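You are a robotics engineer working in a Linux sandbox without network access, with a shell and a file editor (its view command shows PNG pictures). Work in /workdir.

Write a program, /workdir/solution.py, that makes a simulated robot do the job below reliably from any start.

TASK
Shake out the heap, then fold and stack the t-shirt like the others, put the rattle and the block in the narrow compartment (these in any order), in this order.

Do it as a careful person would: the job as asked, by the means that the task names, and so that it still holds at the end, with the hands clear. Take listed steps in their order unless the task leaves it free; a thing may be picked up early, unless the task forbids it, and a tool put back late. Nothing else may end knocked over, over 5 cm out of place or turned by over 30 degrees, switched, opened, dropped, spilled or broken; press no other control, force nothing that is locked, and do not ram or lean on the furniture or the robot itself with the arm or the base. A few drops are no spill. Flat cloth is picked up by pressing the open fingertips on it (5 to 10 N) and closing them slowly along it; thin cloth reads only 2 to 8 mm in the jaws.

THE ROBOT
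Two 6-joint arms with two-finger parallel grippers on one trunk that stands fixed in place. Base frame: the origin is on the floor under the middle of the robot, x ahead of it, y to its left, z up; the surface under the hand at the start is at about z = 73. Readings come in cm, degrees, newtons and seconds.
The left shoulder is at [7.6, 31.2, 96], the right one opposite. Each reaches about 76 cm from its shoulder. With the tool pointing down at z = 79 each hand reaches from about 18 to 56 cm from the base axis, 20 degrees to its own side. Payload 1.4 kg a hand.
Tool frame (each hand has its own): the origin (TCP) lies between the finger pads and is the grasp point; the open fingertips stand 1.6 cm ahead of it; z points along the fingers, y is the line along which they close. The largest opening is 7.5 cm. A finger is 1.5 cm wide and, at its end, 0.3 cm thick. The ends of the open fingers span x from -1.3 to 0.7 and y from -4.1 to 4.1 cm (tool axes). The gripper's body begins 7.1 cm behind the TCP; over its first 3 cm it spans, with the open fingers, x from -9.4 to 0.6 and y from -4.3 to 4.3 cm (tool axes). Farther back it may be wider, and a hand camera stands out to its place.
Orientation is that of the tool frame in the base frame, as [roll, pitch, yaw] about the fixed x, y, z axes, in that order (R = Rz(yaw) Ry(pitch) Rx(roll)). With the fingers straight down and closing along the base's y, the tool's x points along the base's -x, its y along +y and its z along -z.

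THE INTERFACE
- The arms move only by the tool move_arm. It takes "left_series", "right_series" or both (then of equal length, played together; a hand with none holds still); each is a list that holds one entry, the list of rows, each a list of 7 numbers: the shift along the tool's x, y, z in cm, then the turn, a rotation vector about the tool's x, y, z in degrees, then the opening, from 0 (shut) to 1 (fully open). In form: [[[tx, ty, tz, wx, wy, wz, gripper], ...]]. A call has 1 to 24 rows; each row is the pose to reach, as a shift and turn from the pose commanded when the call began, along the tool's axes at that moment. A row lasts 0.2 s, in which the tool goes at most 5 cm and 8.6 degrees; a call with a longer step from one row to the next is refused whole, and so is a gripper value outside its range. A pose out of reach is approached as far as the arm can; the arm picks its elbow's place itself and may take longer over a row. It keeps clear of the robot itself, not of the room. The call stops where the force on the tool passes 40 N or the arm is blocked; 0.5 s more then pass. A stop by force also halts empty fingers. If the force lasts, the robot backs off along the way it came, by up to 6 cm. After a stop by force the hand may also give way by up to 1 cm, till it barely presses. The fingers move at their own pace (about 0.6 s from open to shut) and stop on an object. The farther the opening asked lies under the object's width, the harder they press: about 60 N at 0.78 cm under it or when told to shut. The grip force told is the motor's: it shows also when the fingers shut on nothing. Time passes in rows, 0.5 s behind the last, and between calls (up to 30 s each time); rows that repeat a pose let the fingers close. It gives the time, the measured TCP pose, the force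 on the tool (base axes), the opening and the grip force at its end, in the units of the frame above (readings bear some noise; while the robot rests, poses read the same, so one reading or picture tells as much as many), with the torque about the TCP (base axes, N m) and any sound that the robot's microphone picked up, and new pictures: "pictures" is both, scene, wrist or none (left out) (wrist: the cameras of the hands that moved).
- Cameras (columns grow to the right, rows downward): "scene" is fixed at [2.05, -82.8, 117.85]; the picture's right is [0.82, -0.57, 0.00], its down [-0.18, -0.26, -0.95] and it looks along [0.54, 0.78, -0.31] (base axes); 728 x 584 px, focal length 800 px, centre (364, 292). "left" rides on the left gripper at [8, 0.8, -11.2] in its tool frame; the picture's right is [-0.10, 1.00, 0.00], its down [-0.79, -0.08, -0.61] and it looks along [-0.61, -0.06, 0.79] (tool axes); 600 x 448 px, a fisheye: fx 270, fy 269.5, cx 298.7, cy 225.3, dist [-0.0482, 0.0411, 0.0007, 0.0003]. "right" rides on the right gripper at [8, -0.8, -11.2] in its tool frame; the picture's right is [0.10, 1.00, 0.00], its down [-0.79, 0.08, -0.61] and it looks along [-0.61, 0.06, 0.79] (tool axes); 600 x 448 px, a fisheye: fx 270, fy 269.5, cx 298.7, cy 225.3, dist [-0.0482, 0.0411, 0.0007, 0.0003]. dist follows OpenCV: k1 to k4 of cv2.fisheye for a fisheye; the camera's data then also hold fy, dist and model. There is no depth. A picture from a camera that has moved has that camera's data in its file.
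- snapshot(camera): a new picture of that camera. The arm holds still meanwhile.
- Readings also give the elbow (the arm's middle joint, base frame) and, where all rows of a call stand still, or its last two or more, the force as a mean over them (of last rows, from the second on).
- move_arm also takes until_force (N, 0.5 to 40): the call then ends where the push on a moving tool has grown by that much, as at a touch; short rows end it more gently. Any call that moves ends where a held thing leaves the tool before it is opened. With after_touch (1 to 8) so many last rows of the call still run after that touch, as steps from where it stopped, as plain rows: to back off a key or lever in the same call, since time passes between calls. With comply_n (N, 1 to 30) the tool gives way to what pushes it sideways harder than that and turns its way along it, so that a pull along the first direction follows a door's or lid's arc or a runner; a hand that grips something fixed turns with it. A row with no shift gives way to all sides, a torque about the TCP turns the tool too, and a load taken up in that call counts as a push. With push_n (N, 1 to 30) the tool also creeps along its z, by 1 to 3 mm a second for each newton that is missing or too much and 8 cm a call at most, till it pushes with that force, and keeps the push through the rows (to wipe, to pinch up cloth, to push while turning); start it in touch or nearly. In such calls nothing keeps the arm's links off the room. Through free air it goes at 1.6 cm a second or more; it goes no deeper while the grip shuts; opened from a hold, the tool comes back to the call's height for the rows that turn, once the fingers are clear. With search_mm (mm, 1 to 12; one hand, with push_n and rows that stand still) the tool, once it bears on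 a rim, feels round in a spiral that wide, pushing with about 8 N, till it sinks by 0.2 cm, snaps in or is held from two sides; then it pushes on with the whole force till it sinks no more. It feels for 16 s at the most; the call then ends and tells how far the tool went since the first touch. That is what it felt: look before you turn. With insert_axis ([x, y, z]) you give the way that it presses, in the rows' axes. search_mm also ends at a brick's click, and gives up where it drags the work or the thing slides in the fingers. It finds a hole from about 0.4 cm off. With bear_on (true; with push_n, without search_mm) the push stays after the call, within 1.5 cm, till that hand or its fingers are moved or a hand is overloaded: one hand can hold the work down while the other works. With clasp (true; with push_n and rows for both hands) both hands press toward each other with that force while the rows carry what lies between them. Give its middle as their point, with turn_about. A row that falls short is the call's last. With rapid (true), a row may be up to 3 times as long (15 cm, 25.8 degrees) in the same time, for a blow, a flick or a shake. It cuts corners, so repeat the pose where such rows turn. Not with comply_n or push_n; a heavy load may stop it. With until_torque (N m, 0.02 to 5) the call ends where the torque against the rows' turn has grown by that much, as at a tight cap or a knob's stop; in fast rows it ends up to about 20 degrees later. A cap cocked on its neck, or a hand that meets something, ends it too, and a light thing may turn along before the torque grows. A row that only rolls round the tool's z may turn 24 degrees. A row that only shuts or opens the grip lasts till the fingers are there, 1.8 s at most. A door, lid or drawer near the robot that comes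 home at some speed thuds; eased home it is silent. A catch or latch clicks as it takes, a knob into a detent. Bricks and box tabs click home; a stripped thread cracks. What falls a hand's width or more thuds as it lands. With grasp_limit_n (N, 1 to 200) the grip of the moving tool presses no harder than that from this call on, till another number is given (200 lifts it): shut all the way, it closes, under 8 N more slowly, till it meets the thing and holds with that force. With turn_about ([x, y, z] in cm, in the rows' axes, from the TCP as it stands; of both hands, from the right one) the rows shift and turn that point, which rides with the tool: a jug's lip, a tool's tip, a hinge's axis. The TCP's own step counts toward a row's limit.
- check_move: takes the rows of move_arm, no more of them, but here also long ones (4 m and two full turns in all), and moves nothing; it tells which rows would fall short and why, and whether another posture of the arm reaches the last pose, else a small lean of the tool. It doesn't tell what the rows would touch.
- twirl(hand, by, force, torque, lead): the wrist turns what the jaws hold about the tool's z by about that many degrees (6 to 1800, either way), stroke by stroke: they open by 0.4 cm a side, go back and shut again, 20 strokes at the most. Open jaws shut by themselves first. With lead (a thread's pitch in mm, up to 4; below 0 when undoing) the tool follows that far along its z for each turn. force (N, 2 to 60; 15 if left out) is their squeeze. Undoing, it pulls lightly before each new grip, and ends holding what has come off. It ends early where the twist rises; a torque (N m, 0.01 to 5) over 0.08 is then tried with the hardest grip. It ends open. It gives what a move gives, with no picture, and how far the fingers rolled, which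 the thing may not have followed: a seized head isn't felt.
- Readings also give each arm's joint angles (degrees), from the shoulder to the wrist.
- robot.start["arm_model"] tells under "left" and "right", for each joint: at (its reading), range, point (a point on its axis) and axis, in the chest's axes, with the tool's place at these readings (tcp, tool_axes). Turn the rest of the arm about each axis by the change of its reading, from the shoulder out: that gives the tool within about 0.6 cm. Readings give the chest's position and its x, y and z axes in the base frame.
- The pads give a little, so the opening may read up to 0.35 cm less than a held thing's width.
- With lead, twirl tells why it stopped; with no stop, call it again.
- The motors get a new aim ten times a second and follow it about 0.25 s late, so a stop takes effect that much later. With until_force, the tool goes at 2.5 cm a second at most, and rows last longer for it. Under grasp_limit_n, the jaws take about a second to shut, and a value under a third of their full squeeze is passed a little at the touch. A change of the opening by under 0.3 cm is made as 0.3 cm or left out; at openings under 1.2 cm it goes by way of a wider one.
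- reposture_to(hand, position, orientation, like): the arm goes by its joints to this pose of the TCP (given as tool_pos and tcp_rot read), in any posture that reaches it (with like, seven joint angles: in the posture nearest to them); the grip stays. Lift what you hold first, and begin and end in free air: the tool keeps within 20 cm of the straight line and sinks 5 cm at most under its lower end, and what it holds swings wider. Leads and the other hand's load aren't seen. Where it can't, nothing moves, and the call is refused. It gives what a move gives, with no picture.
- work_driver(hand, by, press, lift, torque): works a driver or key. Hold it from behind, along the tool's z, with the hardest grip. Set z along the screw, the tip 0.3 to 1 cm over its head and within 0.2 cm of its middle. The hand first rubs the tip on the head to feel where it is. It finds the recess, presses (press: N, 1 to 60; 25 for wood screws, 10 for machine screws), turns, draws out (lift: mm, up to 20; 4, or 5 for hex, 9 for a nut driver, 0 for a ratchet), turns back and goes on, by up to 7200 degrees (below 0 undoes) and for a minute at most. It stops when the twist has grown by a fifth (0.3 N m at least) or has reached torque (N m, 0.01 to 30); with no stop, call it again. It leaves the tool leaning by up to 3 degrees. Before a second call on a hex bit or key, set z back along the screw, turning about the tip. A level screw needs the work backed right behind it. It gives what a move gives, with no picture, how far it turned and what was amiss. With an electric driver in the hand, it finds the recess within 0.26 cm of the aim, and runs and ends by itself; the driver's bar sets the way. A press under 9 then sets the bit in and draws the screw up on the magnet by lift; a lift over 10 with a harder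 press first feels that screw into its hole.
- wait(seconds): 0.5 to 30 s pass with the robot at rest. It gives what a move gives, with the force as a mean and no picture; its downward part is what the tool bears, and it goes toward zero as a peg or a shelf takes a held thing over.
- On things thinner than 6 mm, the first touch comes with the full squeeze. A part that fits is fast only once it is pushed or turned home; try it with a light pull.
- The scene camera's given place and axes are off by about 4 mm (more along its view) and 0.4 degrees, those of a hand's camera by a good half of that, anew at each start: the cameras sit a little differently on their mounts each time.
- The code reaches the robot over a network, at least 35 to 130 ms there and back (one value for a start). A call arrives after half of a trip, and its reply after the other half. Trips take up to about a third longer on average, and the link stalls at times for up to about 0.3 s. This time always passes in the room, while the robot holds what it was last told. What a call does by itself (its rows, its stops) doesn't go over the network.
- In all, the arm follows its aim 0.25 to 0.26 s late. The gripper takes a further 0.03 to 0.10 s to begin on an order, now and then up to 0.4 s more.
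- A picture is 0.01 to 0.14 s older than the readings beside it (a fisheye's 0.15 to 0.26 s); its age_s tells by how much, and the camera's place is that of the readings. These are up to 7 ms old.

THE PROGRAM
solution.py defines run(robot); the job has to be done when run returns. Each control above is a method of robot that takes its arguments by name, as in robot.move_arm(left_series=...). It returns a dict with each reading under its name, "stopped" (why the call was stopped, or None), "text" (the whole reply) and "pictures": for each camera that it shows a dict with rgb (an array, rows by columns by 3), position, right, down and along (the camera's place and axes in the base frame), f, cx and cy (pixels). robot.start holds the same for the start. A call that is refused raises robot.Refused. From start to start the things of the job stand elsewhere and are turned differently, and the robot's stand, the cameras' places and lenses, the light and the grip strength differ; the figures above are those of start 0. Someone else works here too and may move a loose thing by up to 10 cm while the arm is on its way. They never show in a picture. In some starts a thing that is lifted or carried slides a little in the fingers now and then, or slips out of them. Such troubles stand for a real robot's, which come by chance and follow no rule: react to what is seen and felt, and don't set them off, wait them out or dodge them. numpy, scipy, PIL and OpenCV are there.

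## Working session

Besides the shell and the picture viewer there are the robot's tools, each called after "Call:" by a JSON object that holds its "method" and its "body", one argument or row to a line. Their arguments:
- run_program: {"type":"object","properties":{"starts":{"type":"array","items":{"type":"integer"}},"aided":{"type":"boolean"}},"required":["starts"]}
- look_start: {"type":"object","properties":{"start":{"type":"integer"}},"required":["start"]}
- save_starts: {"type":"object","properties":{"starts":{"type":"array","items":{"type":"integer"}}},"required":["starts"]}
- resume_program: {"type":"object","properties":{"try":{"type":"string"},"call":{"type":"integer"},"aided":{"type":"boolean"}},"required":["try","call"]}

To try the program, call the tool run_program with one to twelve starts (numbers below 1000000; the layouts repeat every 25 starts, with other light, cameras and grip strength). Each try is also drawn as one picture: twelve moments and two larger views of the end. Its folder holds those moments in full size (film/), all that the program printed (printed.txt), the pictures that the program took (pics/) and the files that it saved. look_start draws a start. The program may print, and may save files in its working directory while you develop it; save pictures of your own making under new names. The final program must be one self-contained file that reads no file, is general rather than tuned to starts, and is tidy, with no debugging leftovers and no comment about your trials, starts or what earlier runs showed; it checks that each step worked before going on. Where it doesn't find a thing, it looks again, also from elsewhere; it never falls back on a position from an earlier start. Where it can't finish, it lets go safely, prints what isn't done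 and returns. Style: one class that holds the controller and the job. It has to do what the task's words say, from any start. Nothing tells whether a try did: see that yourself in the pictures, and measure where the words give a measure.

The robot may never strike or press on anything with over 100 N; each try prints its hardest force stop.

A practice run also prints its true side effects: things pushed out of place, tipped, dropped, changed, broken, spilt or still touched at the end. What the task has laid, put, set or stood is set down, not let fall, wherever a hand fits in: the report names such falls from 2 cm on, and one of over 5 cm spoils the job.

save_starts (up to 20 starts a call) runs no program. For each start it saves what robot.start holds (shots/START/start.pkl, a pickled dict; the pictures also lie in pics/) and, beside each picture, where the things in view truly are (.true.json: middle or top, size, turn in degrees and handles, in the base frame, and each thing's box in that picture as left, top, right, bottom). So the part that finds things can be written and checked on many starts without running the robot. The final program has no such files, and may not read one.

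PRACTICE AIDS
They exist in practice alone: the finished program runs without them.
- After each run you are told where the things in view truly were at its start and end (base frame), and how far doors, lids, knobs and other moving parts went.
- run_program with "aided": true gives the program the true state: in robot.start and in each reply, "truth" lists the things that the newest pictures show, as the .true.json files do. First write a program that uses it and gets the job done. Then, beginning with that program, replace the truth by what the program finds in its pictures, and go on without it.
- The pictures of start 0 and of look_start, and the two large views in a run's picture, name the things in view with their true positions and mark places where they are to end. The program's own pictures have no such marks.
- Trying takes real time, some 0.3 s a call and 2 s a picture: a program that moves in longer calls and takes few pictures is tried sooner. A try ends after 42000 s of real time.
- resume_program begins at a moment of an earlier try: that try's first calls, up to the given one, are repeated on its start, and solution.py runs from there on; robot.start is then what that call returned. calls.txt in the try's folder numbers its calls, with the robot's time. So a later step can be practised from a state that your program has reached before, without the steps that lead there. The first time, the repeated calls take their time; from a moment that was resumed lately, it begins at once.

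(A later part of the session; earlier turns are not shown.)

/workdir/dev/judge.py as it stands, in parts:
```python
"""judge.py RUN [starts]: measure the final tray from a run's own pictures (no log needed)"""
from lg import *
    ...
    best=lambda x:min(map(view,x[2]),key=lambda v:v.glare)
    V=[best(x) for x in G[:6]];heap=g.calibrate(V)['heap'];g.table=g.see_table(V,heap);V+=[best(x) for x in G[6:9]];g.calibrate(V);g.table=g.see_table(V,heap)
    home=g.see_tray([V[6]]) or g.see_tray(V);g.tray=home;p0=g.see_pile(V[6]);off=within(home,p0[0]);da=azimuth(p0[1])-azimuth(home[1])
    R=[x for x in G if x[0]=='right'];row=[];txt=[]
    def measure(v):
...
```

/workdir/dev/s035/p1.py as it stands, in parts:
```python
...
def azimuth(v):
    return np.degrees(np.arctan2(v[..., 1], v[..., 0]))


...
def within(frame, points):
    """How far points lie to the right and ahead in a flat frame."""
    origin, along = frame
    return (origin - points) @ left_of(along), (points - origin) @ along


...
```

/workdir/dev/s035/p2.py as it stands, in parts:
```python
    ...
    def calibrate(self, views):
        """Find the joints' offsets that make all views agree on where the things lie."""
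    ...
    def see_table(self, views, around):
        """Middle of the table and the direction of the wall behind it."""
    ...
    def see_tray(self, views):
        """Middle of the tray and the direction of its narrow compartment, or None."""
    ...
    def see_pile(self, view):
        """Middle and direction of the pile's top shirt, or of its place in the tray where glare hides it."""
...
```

```bash
cd /workdir; grep -n "def survey" -A62 solution.py
```

```text
728:    def survey(self, sweep=0):
729-        """Views over all that lies before the robot; another sweep looks from other places."""
730-        views = []
731-        self.opening = dict.fromkeys(HANDS, 0.0)
732-        for stop in (((10, 20), (35, 25)), ((-15, 30), (-5, 25)), ((-40, 25), (-35, 5))):
733-            self.travel({hand: (ROOT[hand] + 23 * toward(heading - 12 * sweep) + (12 - 4 * sweep) * UP,
734-                                tool(heading - 12 * sweep, lean, 25 * sweep))
735-                         for hand, (heading, lean) in zip(HANDS, stop)})
736-            views += self.look(HANDS)
737-        return views
738-
739-    def patches(self, view, mask, z, ground=None):
740-        """Outlines, at height z, of the patches that are wholly in view and lie on the given ground."""
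741-        found = []
742-        for outline in outlines(mask)[:8]:
743-            patch = filled(mask.shape, [cv2.convexHull(outline)])
744-            around = morph(patch, cv2.MORPH_DILATE, 7) & ~morph(patch, cv2.MORPH_DILATE, 3)
745-            inside = outline.min() > 1 and np.all(outline.max(0) < np.array(mask.shape[::-1]) - 2)
746-            whole = inside and len(outline) > 12 and view.seen[morph(patch, cv2.MORPH_DILATE, 2)].all()
747-            if whole and (ground is None or ground[around].mean() > 0.35):
748-                found.append(self.on_plane(view, outline, z))
749-        return [outline for outline in found if self.table is None
750-                or outside(outline.mean(0), *self.table, TABLE_SIZE) < 2]
751-
752-    def see_rattle(self, view, ground):
753-        """Middle and direction of the rattle, whose ends are two blue knobs."""
754-        knobs = map(centroid, self.patches(view, morph(view.blue, cv2.MORPH_CLOSE, 1), MIDDLE_Z["rattle"], ground))
755-        knobs = [middle for middle, area in knobs if 4 < area < 60]
756-        pairs = [(a, b) for i, a in enumerate(knobs) for b in knobs[:i] if 5.5 < length(a - b) < 11.5]
757-        return next((((a + b) / 2, unit(a - b)) for a, b in pairs), None)
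758-
759-    def see_block(self, view, ground):
760-        """Middle and direction of the block: what its outline covers at both its foot and its top."""
761-        eye, z = self.camera(view)[0], MIDDLE_Z["block"]
762-        blurred = self.patches(view, morph(grown(view.red, view.reddish), cv2.MORPH_CLOSE, 3), z, view.table)
763-        for outline in blurred + self.patches(view, morph(view.red, cv2.MORPH_CLOSE, 3), z, ground):
764-            foot, top = (cv2.convexHull(np.float32(outline + (eye - outline) * rise / (eye[2] - z))[:, :2].copy())
765-                         for rise in (-1.8, 1.8))
766-            area, square = cv2.intersectConvexConvex(foot, top)
767-            if 7 < area < 30:
768-                _, sides, angle = cv2.minAreaRect(square)
769-                if max(sides) < 1.7 * min(sides):
770-                    rays = unit(outline - eye)
771-                    ray = rays.max(0) + rays.min(0)
772-                    return eye + ray * (z - eye[2]) / ray[2], toward(angle)
773-        return None
774-
775-    def see_toys(self, view, ground):
776-        """The middles and directions of the toys that a view shows."""
777-        found = {"rattle": self.see_rattle(view, ground), "block": self.see_block(view, ground)}
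778-        return {name: toy for name, toy in found.items() if toy is not None}
779-
780-    def landmarks(self, view):
781-        """The middles of the things that a view shows whole."""
782-        found = {name: toy[0] for name, toy in self.see_toys(view, view.table).items()}
783-        for name, mask in (("heap", view.cloth), ("pile", view.pink)):
784-            for middle, area in map(centroid, self.patches(view, morph(mask, cv2.MORPH_OPEN, 1), MIDDLE_Z[name])[:2]):
785-                if 180 < area < 520:
786-                    found[name] = middle
787-        return {name: middle for name, middle in found.items() if length(middle) < 110}
788-
789-    def calibrate(self, views):
790-        """Find the joints' offsets that make all views agree on where the things lie."""
```

```bash
cd /workdir; sed -n 789,900p solution.py; grep -n "survey(" solution.py
```

```text
    def calibrate(self, views):
        """Find the joints' offsets that make all views agree on where the things lie."""
        sights = []
        for view in views:
            eye, axes = self.camera(view)
            sights.append({name: (middle, axes @ unit(middle - eye)) for name, middle in self.landmarks(view).items()})
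        names = sorted({name for sight in sights for name in sight})
        guesses = [np.median([sight[name][0] for sight in sights if name in sight], 0) for name in names]
        usual = np.array([0.0, 45, 75, 60, 0, 0])
        spread = np.r_[[0.5, 0.7, 0.9, 2.7, 1.2, 2.0, 0.35, 0.3, 0.25] * 2, [20] * 2 * len(names)]

        def misfit(scaled):
            x = scaled * spread
            for hand, errors in zip(HANDS, (x[:9], x[9:18])):
                self.joint_error[hand] = errors[:6]
                usual_tip = forward(usual + errors[:6] + sag(usual))[0]
                self.root[hand] = ROOT[hand] + errors[6:] + forward(usual)[0] - usual_tip
            shifts = x[18:].reshape(-1, 2)
            places = {name: guess + np.r_[shift, 0] for name, guess, shift in zip(names, guesses, shifts)}
            misses = [scaled]
            for view, sight in zip(views, sights):
                eye, axes = self.camera(view)
                for name, (_, ray) in sight.items():
                    miss = np.degrees(axes @ unit(places[name] - eye) - ray) / (0.25 if name in TOYS else 0.5)
                    misses.append(miss / (1 + miss @ miss / 9) ** 0.4)
            return np.concatenate(misses)

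        misfit(least_squares(misfit, np.zeros(len(spread)), ftol=1e-4, max_nfev=40).x)
        return dict(zip(names, guesses))

    def see_table(self, views, around):
        """Middle of the table and the direction of the wall behind it."""
        top = seen = 0
        for view in views:
            masks = self.from_above(view, TABLE_Z, view.table & ~view.warm | view.cloth | view.blue, view.seen)
            top, seen = top + masks[0], seen + masks[1]
        evidence = (2 * top - seen) / np.maximum(seen, 1.5)
        rough = azimuth(fit_rectangle(evidence, TABLE_SIZE, around, range(-84, 85, 4))[1])
        return fit_rectangle(evidence, TABLE_SIZE, around, rough + np.arange(-3, 3.1, 0.5))

    def see_tray(self, views):
        """Middle of the tray and the direction of its narrow compartment, or None."""
        evidence = wood = pile = 0
        for view in views:
            body = morph(view.wood | view.pink | view.red, cv2.MORPH_OPEN, 1)
            foot, bare_foot = self.from_above(view, TABLE_Z, body, view.table)
            top, bare_top, wooden, soft = self.from_above(view, RIM_Z, body, view.table,
                                                          view.wood, view.pink | view.cloth)
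            evidence = evidence + 1.0 * (foot & top) - 1.0 * (bare_foot | bare_top)
            wood, pile = wood | wooden, pile | soft
        solid = morph((evidence > 0) & (outside(GRID, *self.table, TABLE_SIZE) < -0.5), cv2.MORPH_CLOSE, 3)
        body = filled(solid.shape, [cv2.convexHull(outline) for outline in outlines(solid)[:1]])
        wood, pile = GRID[body & (wood > 0)], GRID[body & (pile > 0)]
        if min(len(wood), len(pile)) < 40 * CELLS_PER_CM ** 2:
            return None
        evidence = np.where(body & (evidence >= 0), 1.0, -1.0 * (evidence < 0) * ~morph(body, cv2.MORPH_ERODE, 8))
        rough = azimuth(wood.mean(0) - pile.mean(0))
        rough = azimuth(fit_rectangle(evidence, TRAY_SIZE, GRID[body].mean(0), rough + np.arange(-60, 61, 5))[1])
        return fit_rectangle(evidence, TRAY_SIZE, GRID[body].mean(0), rough + np.arange(-4, 4.1, 0.5))

    def see_cloth(self, area, z, hands=HANDS):
        """The points of the plan view that the shirt covers, taking its edges to lie at height z."""
        for _ in range(3):
            view = self.view_of(area, hands)
            mask, seen = self.from_above(view, z, view.cloth, view.seen)
            parts = outlines(morph(mask & (outside(GRID, *self.table, TABLE_SIZE) < 2), cv2.MORPH_OPEN, 1))
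            parts = [part for part in parts if cv2.contourArea(part) > 0.15 * cv2.contourArea(parts[0])]
            mask = filled(mask.shape, parts)
            found = mask.sum() > 120 * CELLS_PER_CM ** 2
            if found and seen[morph(mask, cv2.MORPH_DILATE, 1)].all():
                break
            area = 1.25 * (area - area.mean(0)) + at((GRID[mask] if found else area).mean(0), z)
        if not found:
            raise RuntimeError("the shirt is not in view")
        return GRID[mask].astype(float)

    def see_pile(self, view):
        """Middle and direction of the pile's top shirt, or of its place in the tray where glare hides it."""
        expected = self.pile()
        pink, seen = self.from_above(view, PILE_Z, view.pink, view.seen)
        evidence = (2.0 * pink - seen) * (outside(GRID, *expected, PILE_SIZE) < 6)
        if np.count_nonzero(evidence > 0) < 265 * CELLS_PER_CM ** 2:
            return expected
        body = fit_rectangle(evidence, PILE_SIZE - 1, expected[0], azimuth(expected[1]) + np.arange(-8, 9, 1))
        return spot(body, 0, 0.4), body[1]

    def note_toys(self, views):
        """Remember where the toys lie on the table, each from the steepest view of it."""
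        sights = [(length(toy[0] - self.camera(view)[0]), name, toy)
                  for view in views for name, toy in self.see_toys(view, view.table).items()]
        self.toys.update({name: toy for _, name, toy in sorted(sights, key=lambda sight: -sight[0])})

    def take_stock(self):
        """Calibrate the arms and find the table, the heap, the tray and the toys."""
        views = []
        for sweep in (0, 1, -1):
            views += self.survey(sweep)
            things = self.calibrate(views)
            if "heap" in things:
                self.table = self.see_table(views, things["heap"])
                self.tray = self.see_tray(views)
                self.note_toys(views)
            if self.tray is not None and len(self.toys) == len(TOYS):
                break
        if self.tray is None:
            raise RuntimeError("the heap or the tray was not found")
        close = self.view_of(at(corners(*self.tray, TRAY_SIZE + 6), RIM_Z), ["right"])
        views += [close] + [self.view_of(ring(things["heap"], 16), [hand]) for hand in HANDS[::-1]]
        self.heap = self.calibrate(views).get("heap", things["heap"])
        self.table = self.see_table(views, self.heap)
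        self.home = self.tray = self.see_tray([close]) or self.see_tray(views) or self.tray
        self.note_toys(views)
728:    def survey(self, sweep=0):
885:            views += self.survey(sweep)
1366:        tray = self.see_tray([view]) or self.see_tray(self.survey())
1488:                self.note_toys(self.survey(sweep))
```

```bash
cd /workdir/dev; python - <<'E'
s=open('judge.py').read()
old=s[s.index("    V=[best(x) for x in G[:6]]"):s.index("    R=[x for x in G")]
new='''    n=0;V=[]
    while n<len(G)-1 and G[n][0]=='left' and G[n+1][0]=='right' and n<18: n+=2
    V=[best(x) for x in G[:n]];heap=g.calibrate(V)['heap'];g.table=g.see_table(V,heap);V+=[best(x) for x in G[n:n+3]];g.calibrate(V);g.table=g.see_table(V,heap)
    home=g.see_tray([V[n]]) or g.see_tray(V);g.tray=home;p0=g.see_pile(V[n]);off=within(home,p0[0]);da=azimuth(p0[1])-azimuth(home[1])
'''
s=s.replace(old,new)
open('judge.py','w').write(s)
E
time python judge.py 035 2>&1 | tail -20
```

```text
400 size 18.7x20.4 edges [-0.2  0.8  0.5 -0. ] out 0.6 slant 4 | size 18.6x20.4 edges [-0.2  0.9  0.3  0.1] out 0.6 slant 3
401 size 17.6x19.9 edges [ 0.2 -0.6 -0.6  0.6] out 1.0 slant 4 | size 17.6x20.1 edges [ 0.2 -0.6 -0.7  0.9] out 1.0 slant 3
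402 size 17.9x20.1 edges [-0.2  0.   0.8 -0.6] out 1.3 slant 3 | size 18.1x19.9 edges [-0.2  0.3  1.  -1. ] out 1.1 slant 23
403 size 17.2x20.2 edges [-1.9  1.1  1.  -0.7] out 1.1 slant 4 | size 17.1x20.0 edges [-2.   1.1  1.  -0.9] out 1.0 slant 13
404 size 19.1x20.1 edges [ 0.9  0.2  0.9 -0.6] out 1.1 slant 4 | size 19.3x20.2 edges [ 1.   0.3  0.8 -0.4] out 1.1 slant 6
405 size 19.2x20.7 edges [ 0.3  0.9 -0.5  1.3] out 1.4 slant 3 | size 19.2x20.1 edges [ 0.2  1.  -0.7  1. ] out 1.5 slant 20
406 size 18.2x21.2 edges [-0.1  0.3  0.1  1.2] out 1.4 slant 5 | size 18.2x21.2 edges [-0.1  0.3  0.2  1.1] out 2.0 slant 5
407 size 17.8x18.8 edges [-0.2 -0.1 -0.7 -0.4] out 1.1 slant 4 | size 17.9x19.1 edges [-0.1 -0.1 -0.5 -0.3] out 1.0 slant 3
408 size 18.0x19.4 edges [ 0.8 -0.8 -0.4 -0.1] out 0.8 slant 4 | size 18.1x19.4 edges [ 0.9 -0.8 -0.5 -0. ] out 0.8 slant 5
409 size 19.6x19.4 edges [ 0.3  1.3 -1.   0.5] out 4.9 slant 6 | size 19.4x19.5 edges [ 0.3  1.1 -1.   0.6] out 4.6 slant 7
410 size 18.6x19.2 edges [ 0.3  0.4  0.3 -0.9] out 0.8 slant 3 | size 18.5x18.9 edges [ 0.3  0.2  0.  -1. ] out 0.8 slant 13
411 size 17.0x19.0 edges [ 0.6 -1.6 -0.2 -0.7] out 1.2 slant 3 | size 17.0x18.7 edges [ 0.6 -1.6 -0.5 -0.7] out 1.2 slant 3
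real	1m6.955s
user	1m8.765s
sys	0m2.007s
```

View /tmp/v.png

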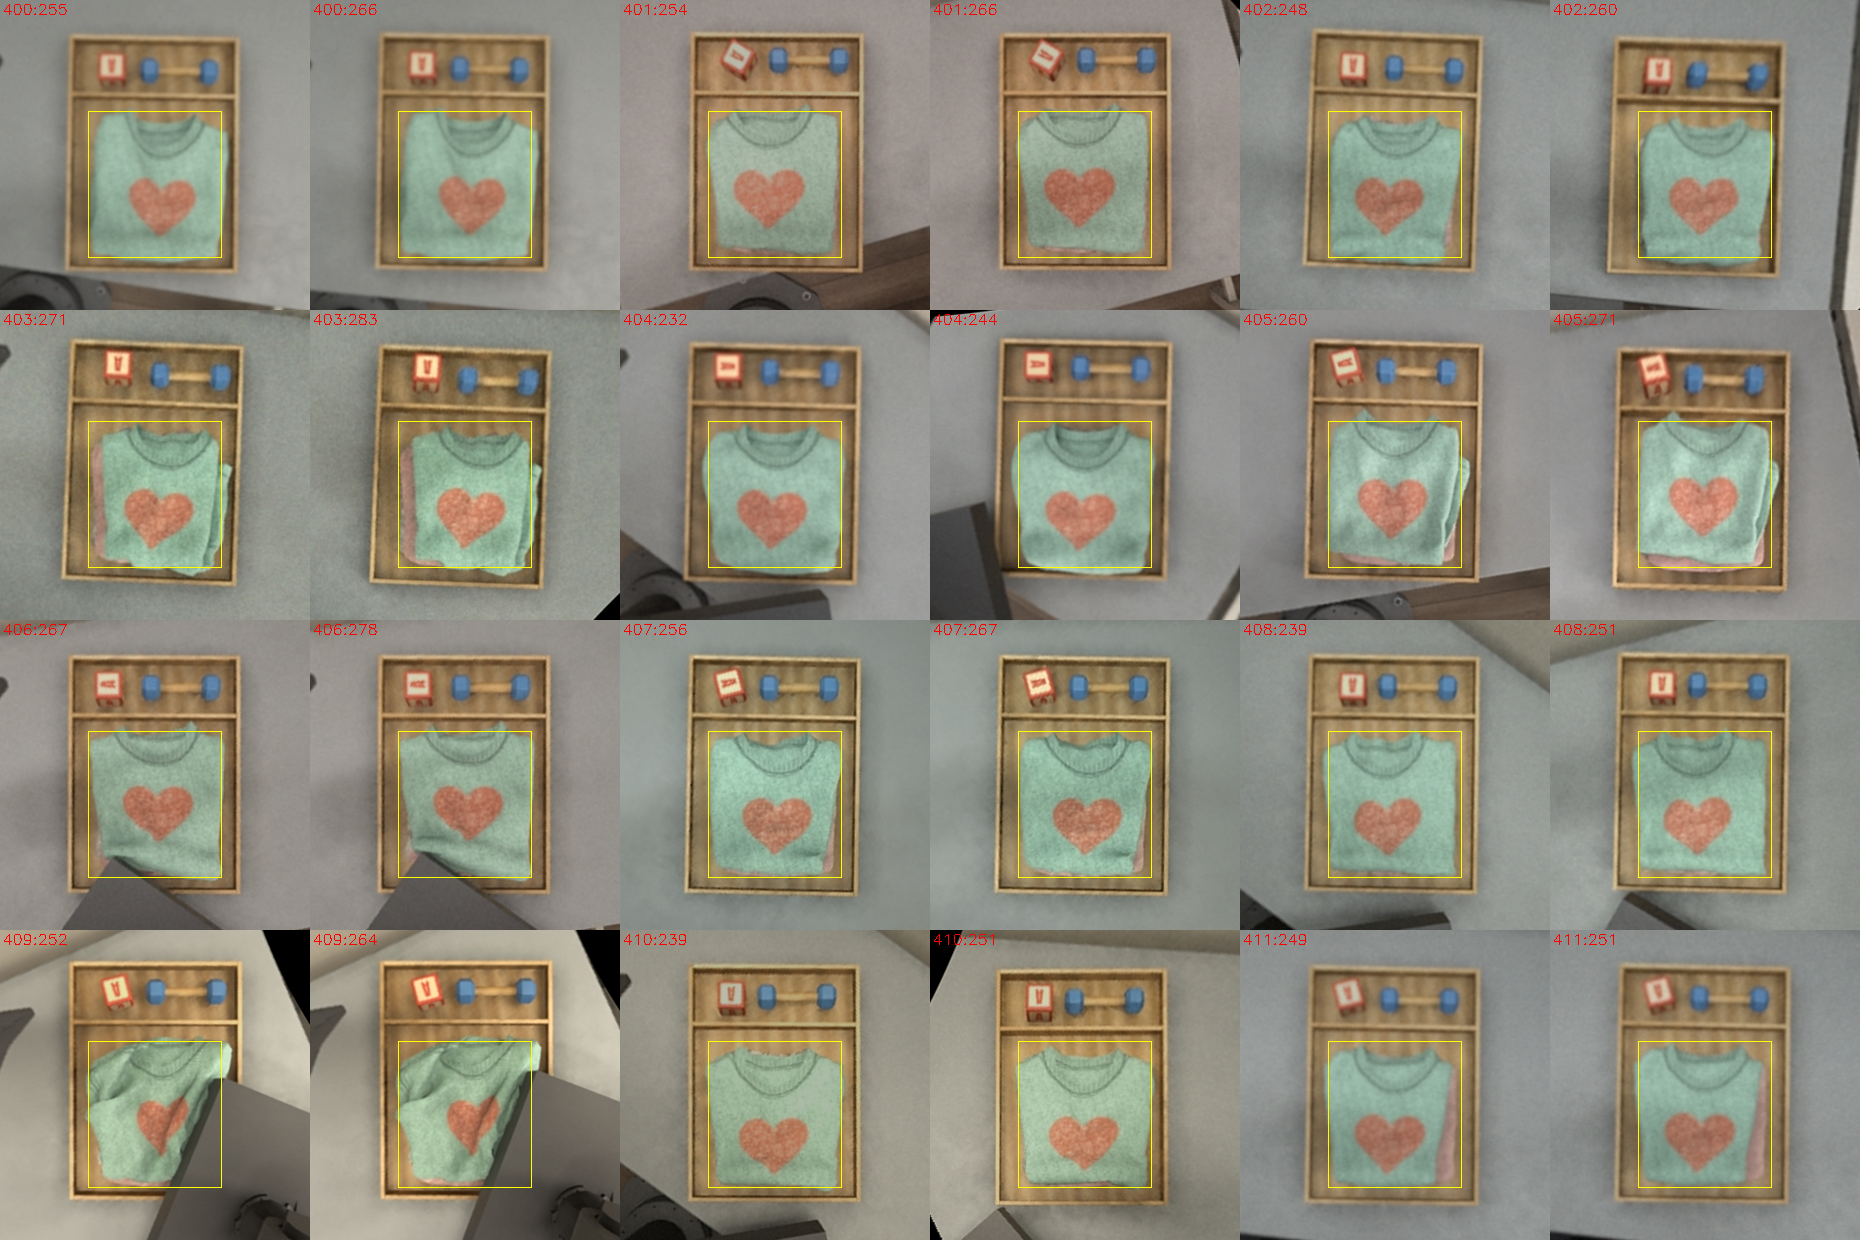

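Call:
{"method": "run_program", "body": {
  "starts": [412,413,414,415,416,417,418,419,420,421,422,423]
}}

```text
start 412: the program ran to its end; ended at 407 s after 215 calls; force stops 0; side effects: none; picture: runs/036_start412/film.png
truly, at the start (base frame, cm): green baby t-shirt middle [47.9, 0.0, 75.3], its own corners (two of the hem, then the upper outer ends) [[39.1, -2.3, 73.2], [46.2, -7.9, 74.5], [53.7, -8.7, 74.1], [44.1, 10.0, 73.1]], the middle of its top edge [58.7, -3.1, 74.5], 24% lying open; rattle middle [51.4, 37.2, 74.6], turned -173.0 degrees; narrow compartment top [65.9, -32.3, 73.6], turned -84.0 degrees; block middle [38.1, 42.5, 74.9], turned -71.0 degrees; folded baby t-shirt middle [48.3, -34.6, 76.6], turned -83.0 degrees; folded baby t-shirt middle [48.8, -33.7, 74.6], turned -85.0 degrees; wooden gift tray middle [53.1, -33.7, 74.3], turned -84.0 degrees
truly, at the end (base frame, cm): green baby t-shirt middle [47.5, -33.9, 79.1], its own corners (two of the hem, then the upper outer ends) [[55.3, -33.3, 79.1], [55.2, -35.2, 79.4], [52.1, -28.0, 79.3], [47.0, -36.0, 78.7]], the middle of its top edge [56.9, -33.1, 79.3], 25% lying open; rattle middle [65.5, -34.5, 75.2], turned 98.0 degrees; narrow compartment top [65.4, -31.3, 73.6], turned -83.0 degrees; block middle [64.4, -24.8, 75.5], turned -172.0 degrees
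truly, parts that move: light switch rocker turns from -7 (shut) to 7 (open) degrees: -7 at the start, -7 to -7 on the way, -7 at the end

start 413: the program ran to its end; ended at 414 s after 203 calls; force stops 0; side effects: none; picture: runs/036_start413/film.png
truly, at the start (base frame, cm): green baby t-shirt middle [39.8, -33.7, 75.3], its own corners (two of the hem, then the upper outer ends) [[31.2, -31.1, 73.2], [34.4, -39.6, 74.6], [40.4, -44.1, 74.2], [41.7, -23.1, 73.1]], the middle of its top edge [47.6, -41.9, 74.5], 24% lying open; rattle middle [62.1, -0.6, 74.6], turned 71.0 degrees; narrow compartment top [36.0, -59.3, 73.6], turned -130.0 degrees; block middle [46.8, -15.6, 74.9], turned -51.0 degrees; folded baby t-shirt middle [22.3, -48.1, 76.6], turned -129.0 degrees; folded baby t-shirt middle [23.2, -47.9, 74.6], turned -132.0 degrees; wooden gift tray middle [26.2, -51.0, 74.3], turned -130.0 degrees
truly, at the end (base frame, cm): green baby t-shirt middle [23.3, -49.0, 78.9], its own corners (two of the hem, then the upper outer ends) [[30.2, -52.0, 78.3], [24.0, -52.0, 78.5], [29.4, -52.6, 78.4], [26.0, -49.6, 78.1]], the middle of its top edge [29.8, -56.5, 77.8], 29% lying open; rattle middle [36.2, -64.1, 75.2], turned -130.0 degrees; narrow compartment top [38.5, -61.3, 73.6], turned -130.0 degrees; block middle [42.1, -56.3, 75.5], turned -131.0 degrees; folded baby t-shirt middle [24.9, -49.7, 76.6], turned -127.0 degrees; folded baby t-shirt middle [25.6, -50.0, 74.6], turned -131.0 degrees; wooden gift tray middle [28.6, -53.1, 74.3], turned -130.0 degrees
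truly, parts that move: light switch rocker turns from -7 (shut) to 7 (open) degrees: -7 at the start, -7 to -7 on the way, -7 at the end
Trouble in tuck: an arm could not follow its way.

start 414: the program ran to its end; ended at 384 s after 212 calls; force stops 0; side effects: none; picture: runs/036_start414/film.png
truly, at the start (base frame, cm): green baby t-shirt middle [35.7, -5.0, 75.3], its own corners (two of the hem, then the upper outer ends) [[27.2, -8.3, 73.2], [35.0, -13.1, 74.5], [42.5, -12.9, 74.1], [30.7, 4.5, 73.1]], the middle of its top edge [46.8, -6.8, 74.5], 24% lying open; rattle middle [34.6, 18.8, 74.6], turned -57.0 degrees; narrow compartment top [57.1, -48.5, 73.6], turned -110.0 degrees; block middle [28.6, 33.3, 74.9], turned -99.0 degrees; folded baby t-shirt middle [40.4, -42.6, 76.6], turned -109.0 degrees; folded baby t-shirt middle [40.7, -42.4, 74.6], turned -112.0 degrees; wooden gift tray middle [45.1, -44.0, 74.3], turned -110.0 degrees
truly, at the end (base frame, cm): green baby t-shirt middle [39.8, -42.1, 78.9], its own corners (two of the hem, then the upper outer ends) [[46.6, -42.7, 78.3], [41.9, -49.0, 78.0], [46.8, -41.2, 79.4], [43.0, -46.1, 78.3]], the middle of its top edge [49.8, -46.3, 77.4], 30% lying open; rattle middle [55.8, -52.1, 75.2], turned 70.0 degrees; narrow compartment top [57.0, -48.1, 73.6], turned -110.0 degrees; block middle [59.2, -42.1, 75.5], turned 100.0 degrees; folded baby t-shirt middle [40.3, -42.4, 76.6], turned -109.0 degrees; light switch rocker middle [68.6, 42.0, 114.3], turned to -7.0 degrees (shut -7.0, open 7.0)
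truly, parts that move: light switch rocker turns from -7 (shut) to 7 (open) degrees: -7 at the start, -7 to -7 on the way, -7 at the end

start 415: the program ran to its end; ended at 412 s after 204 calls; force stops 0; side effects: none; picture: runs/036_start415/film.png
truly, at the start (base frame, cm): green baby t-shirt middle [34.4, -34.4, 75.3], its own corners (two of the hem, then the upper outer ends) [[25.5, -32.8, 73.2], [29.6, -40.9, 74.5], [36.1, -44.7, 74.1], [35.2, -23.7, 73.1]], the middle of its top edge [43.0, -41.7, 74.5], 24% lying open; rattle middle [63.1, -6.2, 74.6], turned -94.0 degrees; narrow compartment top [21.4, -71.4, 73.6], turned -111.0 degrees; block middle [51.4, 4.5, 74.9], turned -53.0 degrees; wooden gift tray middle [9.4, -66.7, 74.3], turned -111.0 degrees; folded baby t-shirt middle [4.7, -65.3, 76.6], turned -110.0 degrees; folded baby t-shirt middle [5.5, -64.7, 74.6], turned -113.0 degrees
truly, at the end (base frame, cm): green baby t-shirt middle [3.5, -64.0, 79.3], its own corners (two of the hem, then the upper outer ends) [[13.2, -63.7, 78.4], [6.8, -66.2, 78.6], [9.9, -64.5, 79.7], [3.0, -65.1, 78.1]], the middle of its top edge [12.0, -66.7, 77.9], 26% lying open; rattle middle [21.4, -73.2, 75.2], turned 69.0 degrees; narrow compartment top [22.2, -71.1, 73.6], turned -112.0 degrees; block middle [24.4, -64.7, 75.5], turned -111.0 degrees
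truly, parts that move: light switch rocker turns from -7 (shut) to 7 (open) degrees: -7 at the start, -7 to -7 on the way, -7 at the end

start 416: the program ran to its end; ended at 399 s after 203 calls; force stops 0; side effects: none; picture: runs/036_start416/film.png
truly, at the start (base frame, cm): green baby t-shirt middle [44.7, -28.9, 75.3], its own corners (two of the hem, then the upper outer ends) [[36.1, -31.8, 73.2], [43.7, -36.9, 74.5], [51.2, -37.1, 74.1], [40.2, -19.2, 73.1]], the middle of its top edge [55.8, -31.1, 74.5], 24% lying open; rattle middle [40.7, -4.9, 74.6], turned -47.0 degrees; narrow compartment top [64.3, -59.4, 73.6], turned -83.0 degrees; block middle [51.2, 15.9, 74.9], turned -176.0 degrees; folded baby t-shirt middle [46.7, -61.9, 76.6], turned -82.0 degrees; folded baby t-shirt middle [47.2, -61.0, 74.6], turned -84.0 degrees; wooden gift tray middle [51.5, -61.0, 74.3], turned -83.0 degrees
truly, at the end (base frame, cm): green baby t-shirt middle [45.6, -61.3, 79.1], its own corners (two of the hem, then the upper outer ends) [[51.2, -52.5, 78.8], [53.1, -65.0, 78.4], [50.5, -58.2, 79.2], [45.5, -60.4, 78.1]], the middle of its top edge [54.9, -59.1, 78.0], 25% lying open; rattle middle [64.6, -61.5, 75.2], turned 97.0 degrees; narrow compartment top [64.3, -58.5, 73.6], turned -83.0 degrees; block middle [63.9, -52.1, 75.5], turned 158.0 degrees
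truly, parts that move: light switch rocker turns from -7 (shut) to 7 (open) degrees: -7 at the start, -7 to -7 on the way, -7 at the end

start 417: the program ran to its end; ended at 433 s after 231 calls; force stops 0; side effects: none; picture: runs/036_start417/film.png
truly, at the start (base frame, cm): green baby t-shirt middle [48.4, 0.1, 75.3], its own corners (two of the hem, then the upper outer ends) [[39.3, 0.2, 73.2], [44.9, -7.1, 74.5], [51.9, -9.7, 74.1], [47.3, 10.8, 73.1]], the middle of its top edge [58.1, -5.5, 74.5], 24% lying open; rattle middle [36.8, 30.0, 74.6], turned 152.0 degrees; narrow compartment top [66.0, -41.6, 73.6], turned -105.0 degrees; block middle [41.2, 45.6, 74.9], turned 61.0 degrees
truly, at the end (base frame, cm): green baby t-shirt middle [48.0, -36.6, 79.0], its own corners (two of the hem, then the upper outer ends) [[56.5, -38.8, 78.5], [55.7, -43.8, 78.7], [50.5, -37.1, 78.1], [44.4, -31.3, 79.2]], the middle of its top edge [57.3, -37.1, 79.1], 29% lying open; rattle middle [65.0, -45.2, 75.2], turned 76.0 degrees; narrow compartment top [65.5, -41.1, 73.6], turned -104.0 degrees; block middle [67.6, -35.0, 75.5], turned -73.0 degrees; folded baby t-shirt middle [48.1, -37.6, 76.6], turned -103.0 degrees; folded baby t-shirt middle [48.6, -36.9, 74.6], turned -105.0 degrees; wooden gift tray middle [53.0, -38.0, 74.3], turned -104.0 degrees
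truly, parts that move: light switch rocker turns from -7 (shut) to 7 (open) degrees: -7 at the start, -7 to -7 on the way, -7 at the end; door lever turns from 0 (shut) to 40 (open) degrees: -0 at the start, -0 to -0 on the way, -0 at the end

start 418: the program ran to its end; ended at 371 s after 196 calls; force stops 0; side effects: none; picture: runs/036_start418/film.png
truly, at the start (base frame, cm): green baby t-shirt middle [47.2, 10.0, 75.3], its own corners (two of the hem, then the upper outer ends) [[38.1, 11.0, 73.2], [42.8, 3.2, 74.5], [49.6, -0.1, 74.1], [47.1, 20.7, 73.1]], the middle of its top edge [56.2, 3.3, 74.5], 24% lying open; rattle middle [49.8, 37.0, 74.6], turned 31.0 degrees; narrow compartment top [71.1, -21.2, 73.6], turned -93.0 degrees; block middle [31.7, 39.4, 74.9], turned 151.0 degrees; folded baby t-shirt middle [53.3, -20.7, 76.6], turned -92.0 degrees; folded baby t-shirt middle [53.9, -20.2, 74.6], turned -94.0 degrees; wooden gift tray middle [58.2, -20.5, 74.3], turned -93.0 degrees
truly, at the end (base frame, cm): green baby t-shirt middle [52.5, -21.1, 79.0], its own corners (two of the hem, then the upper outer ends) [[60.1, -21.9, 78.9], [60.7, -26.2, 78.8], [55.0, -15.5, 79.5], [54.1, -20.9, 78.2]], the middle of its top edge [62.2, -20.7, 78.2], 26% lying open; rattle middle [71.0, -25.3, 75.2], turned -90.0 degrees; narrow compartment top [70.4, -21.2, 73.6], turned -91.0 degrees; block middle [70.8, -14.7, 75.5], turned 1.0 degrees; folded baby t-shirt middle [52.6, -21.4, 76.6], turned -89.0 degrees; folded baby t-shirt middle [53.2, -20.9, 74.6], turned -92.0 degrees; wooden gift tray middle [57.5, -21.0, 74.3], turned -91.0 degrees
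truly, parts that move: light switch rocker turns from -7 (shut) to 7 (open) degrees: -7 at the start, -7 to -7 on the way, -7 at the end

start 419: the program ran to its end; ended at 432 s after 220 calls; force stops 0; side effects: none; picture: runs/036_start419/film.png
truly, at the start (base frame, cm): green baby t-shirt middle [36.6, -39.6, 75.3], its own corners (two of the hem, then the upper outer ends) [[29.1, -34.4, 73.2], [29.6, -43.5, 74.5], [33.9, -49.6, 74.1], [41.6, -30.1, 73.1]], the middle of its top edge [41.4, -49.7, 74.5], 24% lying open; rattle middle [66.1, -15.3, 74.6], turned -34.0 degrees; narrow compartment top [21.3, -74.3, 73.6], turned -120.0 degrees; block middle [41.0, -12.0, 74.9], turned -97.0 degrees; folded baby t-shirt middle [5.8, -65.7, 76.6], turned -119.0 degrees; wooden gift tray middle [10.2, -67.8, 74.3], turned -120.0 degrees; folded baby t-shirt middle [6.7, -65.2, 74.6], turned -121.0 degrees
truly, at the end (base frame, cm): green baby t-shirt middle [5.8, -65.8, 79.3], its own corners (two of the hem, then the upper outer ends) [[11.8, -66.6, 78.6], [8.3, -71.0, 78.2], [11.9, -64.8, 80.5], [8.0, -63.8, 79.1]], the middle of its top edge [14.4, -71.1, 77.5], 27% lying open; rattle middle [19.8, -76.4, 75.2], turned -120.0 degrees; narrow compartment top [21.8, -73.8, 73.6], turned -120.0 degrees; block middle [24.2, -67.5, 75.5], turned -121.0 degrees; folded baby t-shirt middle [6.3, -65.1, 76.6], turned -119.0 degrees
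truly, parts that move: light switch rocker turns from -7 (shut) to 7 (open) degrees: -7 at the start, -7 to -7 on the way, -7 at the end

start 420: the program ran to its end; ended at 489 s after 243 calls; force stops 0; side effects: none; picture: runs/036_start420/film.png
truly, at the start (base frame, cm): green baby t-shirt middle [42.9, -33.2, 75.3], its own corners (two of the hem, then the upper outer ends) [[35.5, -27.9, 73.2], [35.9, -37.0, 74.5], [40.1, -43.2, 74.1], [48.1, -23.8, 73.1]], the middle of its top edge [47.6, -43.4, 74.5], 24% lying open; rattle middle [58.5, -16.2, 74.6], turned -109.0 degrees; narrow compartment top [22.1, -68.9, 73.6], turned -159.0 degrees; block middle [53.2, 7.6, 74.9], turned 27.0 degrees; folded baby t-shirt middle [15.4, -52.5, 76.6], turned -158.0 degrees; folded baby t-shirt middle [15.8, -52.5, 74.6], turned -160.0 degrees; wooden gift tray middle [17.5, -56.9, 74.3], turned -159.0 degrees
truly, at the end (base frame, cm): green baby t-shirt middle [15.6, -55.3, 79.1], its own corners (two of the hem, then the upper outer ends) [[20.8, -62.3, 79.4], [16.5, -61.6, 79.1], [16.2, -56.8, 79.7], [16.5, -60.9, 79.9]], the middle of its top edge [20.4, -63.9, 78.9], 28% lying open; rattle middle [19.7, -73.0, 75.2], turned 23.0 degrees; narrow compartment top [22.7, -72.5, 73.6], turned -158.0 degrees; block middle [28.2, -68.9, 75.5], turned 20.0 degrees; folded baby t-shirt middle [15.4, -56.2, 76.6], turned -157.0 degrees
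truly, parts that move: light switch rocker turns from -7 (shut) to 7 (open) degrees: -7 at the start, -7 to -7 on the way, -7 at the end
Trouble in make room: a move was stopped: stopped in row 7 (right hand): the held thing left the tool; the commanded pose is now the measured one.

start 421: the program ran to its end; ended at 471 s after 253 calls; force stops 0; side effects: none; picture: runs/036_start421/film.png
truly, at the start (base frame, cm): green baby t-shirt middle [34.6, -14.1, 75.3], its own corners (two of the hem, then the upper outer ends) [[25.5, -13.2, 73.2], [30.3, -21.0, 74.5], [37.1, -24.2, 74.1], [34.4, -3.4, 73.1]], the middle of its top edge [43.7, -20.6, 74.5], 24% lying open; rattle middle [48.5, 19.7, 74.6], turned -20.0 degrees; narrow compartment top [50.2, -55.7, 73.6], turned -101.0 degrees; block middle [58.2, 29.9, 74.9], turned 85.0 degrees; folded baby t-shirt middle [32.7, -52.8, 76.6], turned -100.0 degrees; folded baby t-shirt middle [33.2, -52.4, 74.6], turned -102.0 degrees; wooden gift tray middle [37.5, -53.3, 74.3], turned -101.0 degrees
truly, at the end (base frame, cm): green baby t-shirt middle [32.4, -50.3, 78.9], its own corners (two of the hem, then the upper outer ends) [[39.7, -49.8, 78.6], [37.3, -55.0, 78.5], [38.1, -48.3, 79.5], [35.7, -54.4, 78.5]], the middle of its top edge [42.0, -52.4, 77.8], 28% lying open; rattle middle [49.5, -57.5, 75.2], turned 78.0 degrees; narrow compartment top [50.6, -54.9, 73.6], turned -102.0 degrees; block middle [50.8, -48.3, 75.5], turned 4.0 degrees
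truly, parts that move: light switch rocker turns from -7 (shut) to 7 (open) degrees: -7 at the start, -7 to -7 on the way, -7 at the end; door lever turns from 0 (shut) to 40 (open) degrees: -0 at the start, -0 to -0 on the way, -0 at the end
Trouble in pack toys: a move was stopped: stopped in row 4 (right hand): the held thing left the tool; the commanded pose is now the measured one.
Trouble in pack toys: a move was stopped: stopped in row 4 (right hand): the held thing left the tool; the commanded pose is now the measured one.
Trouble in pack toys: a move was stopped: stopped in row 1 (right hand): the held thing left the tool; the commanded pose is now the measured one.

start 422: the program ran to its end; ended at 404 s after 215 calls; force stops 0; side effects: none; picture: runs/036_start422/film.png
truly, at the start (base frame, cm): green baby t-shirt middle [47.1, -4.9, 75.3], its own corners (two of the hem, then the upper outer ends) [[38.0, -4.8, 73.2], [43.6, -12.1, 74.5], [50.6, -14.7, 74.1], [45.9, 5.8, 73.1]], the middle of its top edge [56.9, -10.5, 74.5], 24% lying open; rattle middle [40.7, 39.3, 74.6], turned -101.0 degrees; narrow compartment top [65.1, -43.3, 73.6], turned -87.0 degrees; block middle [38.9, 22.0, 74.9], turned -47.0 degrees; folded baby t-shirt middle [47.4, -44.7, 76.6], turned -85.0 degrees; folded baby t-shirt middle [48.0, -44.1, 74.6], turned -88.0 degrees
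truly, at the end (base frame, cm): green baby t-shirt middle [44.9, -44.0, 79.2], its own corners (two of the hem, then the upper outer ends) [[52.7, -43.5, 79.2], [53.2, -46.7, 79.3], [49.3, -41.9, 79.9], [41.4, -42.0, 79.4]], the middle of its top edge [54.0, -42.5, 79.8], 27% lying open; rattle middle [65.0, -46.9, 75.2], turned 94.0 degrees; narrow compartment top [64.7, -42.6, 73.6], turned -87.0 degrees; block middle [64.3, -36.8, 75.5], turned -86.0 degrees
truly, parts that move: light switch rocker turns from -7 (shut) to 7 (open) degrees: -7 at the start, -7 to -7 on the way, -7 at the end

start 423: the program ran to its end; ended at 382 s after 201 calls; force stops 0; side effects: none; picture: runs/036_start423/film.png
truly, at the start (base frame, cm): green baby t-shirt middle [47.5, 10.5, 75.3], its own corners (two of the hem, then the upper outer ends) [[39.7, 5.8, 73.2], [48.2, 2.5, 74.5], [55.6, 3.9, 74.1], [41.0, 19.1, 73.1]], the middle of its top edge [58.8, 10.7, 74.5], 24% lying open; rattle middle [48.3, 32.0, 74.6], turned 156.0 degrees; narrow compartment top [65.2, -33.3, 73.6], turned -106.0 degrees; block middle [33.2, 46.7, 74.9], turned -21.0 degrees; folded baby t-shirt middle [48.1, -28.8, 76.6], turned -105.0 degrees; folded baby t-shirt middle [48.5, -28.5, 74.6], turned -107.0 degrees; wooden gift tray middle [52.9, -29.8, 74.3], turned -106.0 degrees
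truly, at the end (base frame, cm): green baby t-shirt middle [47.0, -28.1, 79.1], its own corners (two of the hem, then the upper outer ends) [[53.6, -28.4, 78.4], [49.4, -30.3, 79.2], [53.3, -28.4, 78.9], [45.4, -25.8, 79.2]], the middle of its top edge [57.6, -30.1, 77.6], 29% lying open; rattle middle [64.5, -36.2, 75.2], turned -104.0 degrees; narrow compartment top [64.8, -32.5, 73.6], turned -104.0 degrees; block middle [67.6, -25.6, 75.5], turned 137.0 degrees; folded baby t-shirt middle [47.5, -28.5, 76.6], turned -103.0 degrees; folded baby t-shirt middle [47.9, -28.2, 74.6], turned -105.0 degrees; wooden gift tray middle [52.3, -29.3, 74.3], turned -104.0 degrees
truly, parts that move: light switch rocker turns from -7 (shut) to 7 (open) degrees: -7 at the start, -7 to -7 on the way, -7 at the end
```

```bash
cd /workdir; md5sum solution.py; cd dev; python judge.py 036 2>&1 | tail -20
```

```text
fbc3e84031be1265f0b950ed2a4fd5a0  solution.py
412 size 17.2x19.4 edges [-0.6 -0.2 -0.6  0.1] out 1.0 slant 3 | size 17.1x19.0 edges [-0.7 -0.2 -1.   0.1] out 1.0 slant 19
413 size 19.5x19.9 edges [ 1.2  0.3  1.4 -1.4] out 1.2 slant 12 | size 19.6x19.9 edges [ 1.2  0.4  1.2 -1.2] out 1.2 slant 12
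414 size 18.4x20.7 edges [0.2 0.3 0.2 0.6] out 0.6 slant 15 | size 18.3x21.0 edges [0.1 0.2 0.  1.1] out 0.7 slant 3
415 size 17.6x19.0 edges [ 0.1 -0.5  1.7 -2.6] out 0.7 slant 13 | size 18.1x18.8 edges [-0.1  0.2  1.6 -2.6] out 0.8 slant 15
416 size 18.3x19.5 edges [-0.2  0.6 -0.1 -0.3] out 1.5 slant 12 | size 18.5x19.2 edges [-0.2  0.7 -0.3 -0.4] out 1.3 slant 21
417 size 19.7x19.1 edges [ 1.1  0.6 -0.8  0. ] out 0.9 slant 4 | size 19.7x19.3 edges [ 1.1  0.6 -0.9  0.3] out 0.9 slant 3
418 size 18.2x20.0 edges [-0.2  0.4 -0.6  0.7] out 1.2 slant 3 | size 18.2x20.1 edges [-0.2  0.4 -0.9  1. ] out 1.0 slant 3
419 size 17.1x19.1 edges [-1.3  0.3 -0.7 -0. ] out 0.9 slant 13 | size 17.3x19.5 edges [-1.2  0.5 -0.8  0.4] out 0.8 slant 6
420 size 19.2x19.6 edges [ 1.   0.3  0.2 -0.5] out 0.9 slant 5 | size 19.3x19.7 edges [ 1.   0.3  0.4 -0.7] out 0.9 slant 4
421 size 18.3x20.1 edges [ 1.2 -0.9 -0.2  0.4] out 0.8 slant 3 | size 18.1x19.9 edges [ 1.  -0.9  0.1 -0.1] out 0.7 slant 12
422 size 19.6x18.5 edges [ 0.8  0.7  0.7 -2.1] out 0.9 slant 3 | size 19.7x18.6 edges [ 0.7  0.9  0.1 -1.4] out 0.9 slant 20
423 size 18.0x20.6 edges [ 0.1 -0.   0.1  0.6] out 1.2 slant 15 | size 18.0x20.6 edges [ 0.1 -0.1 -0.   0.8] out 1.1 slant 13
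```

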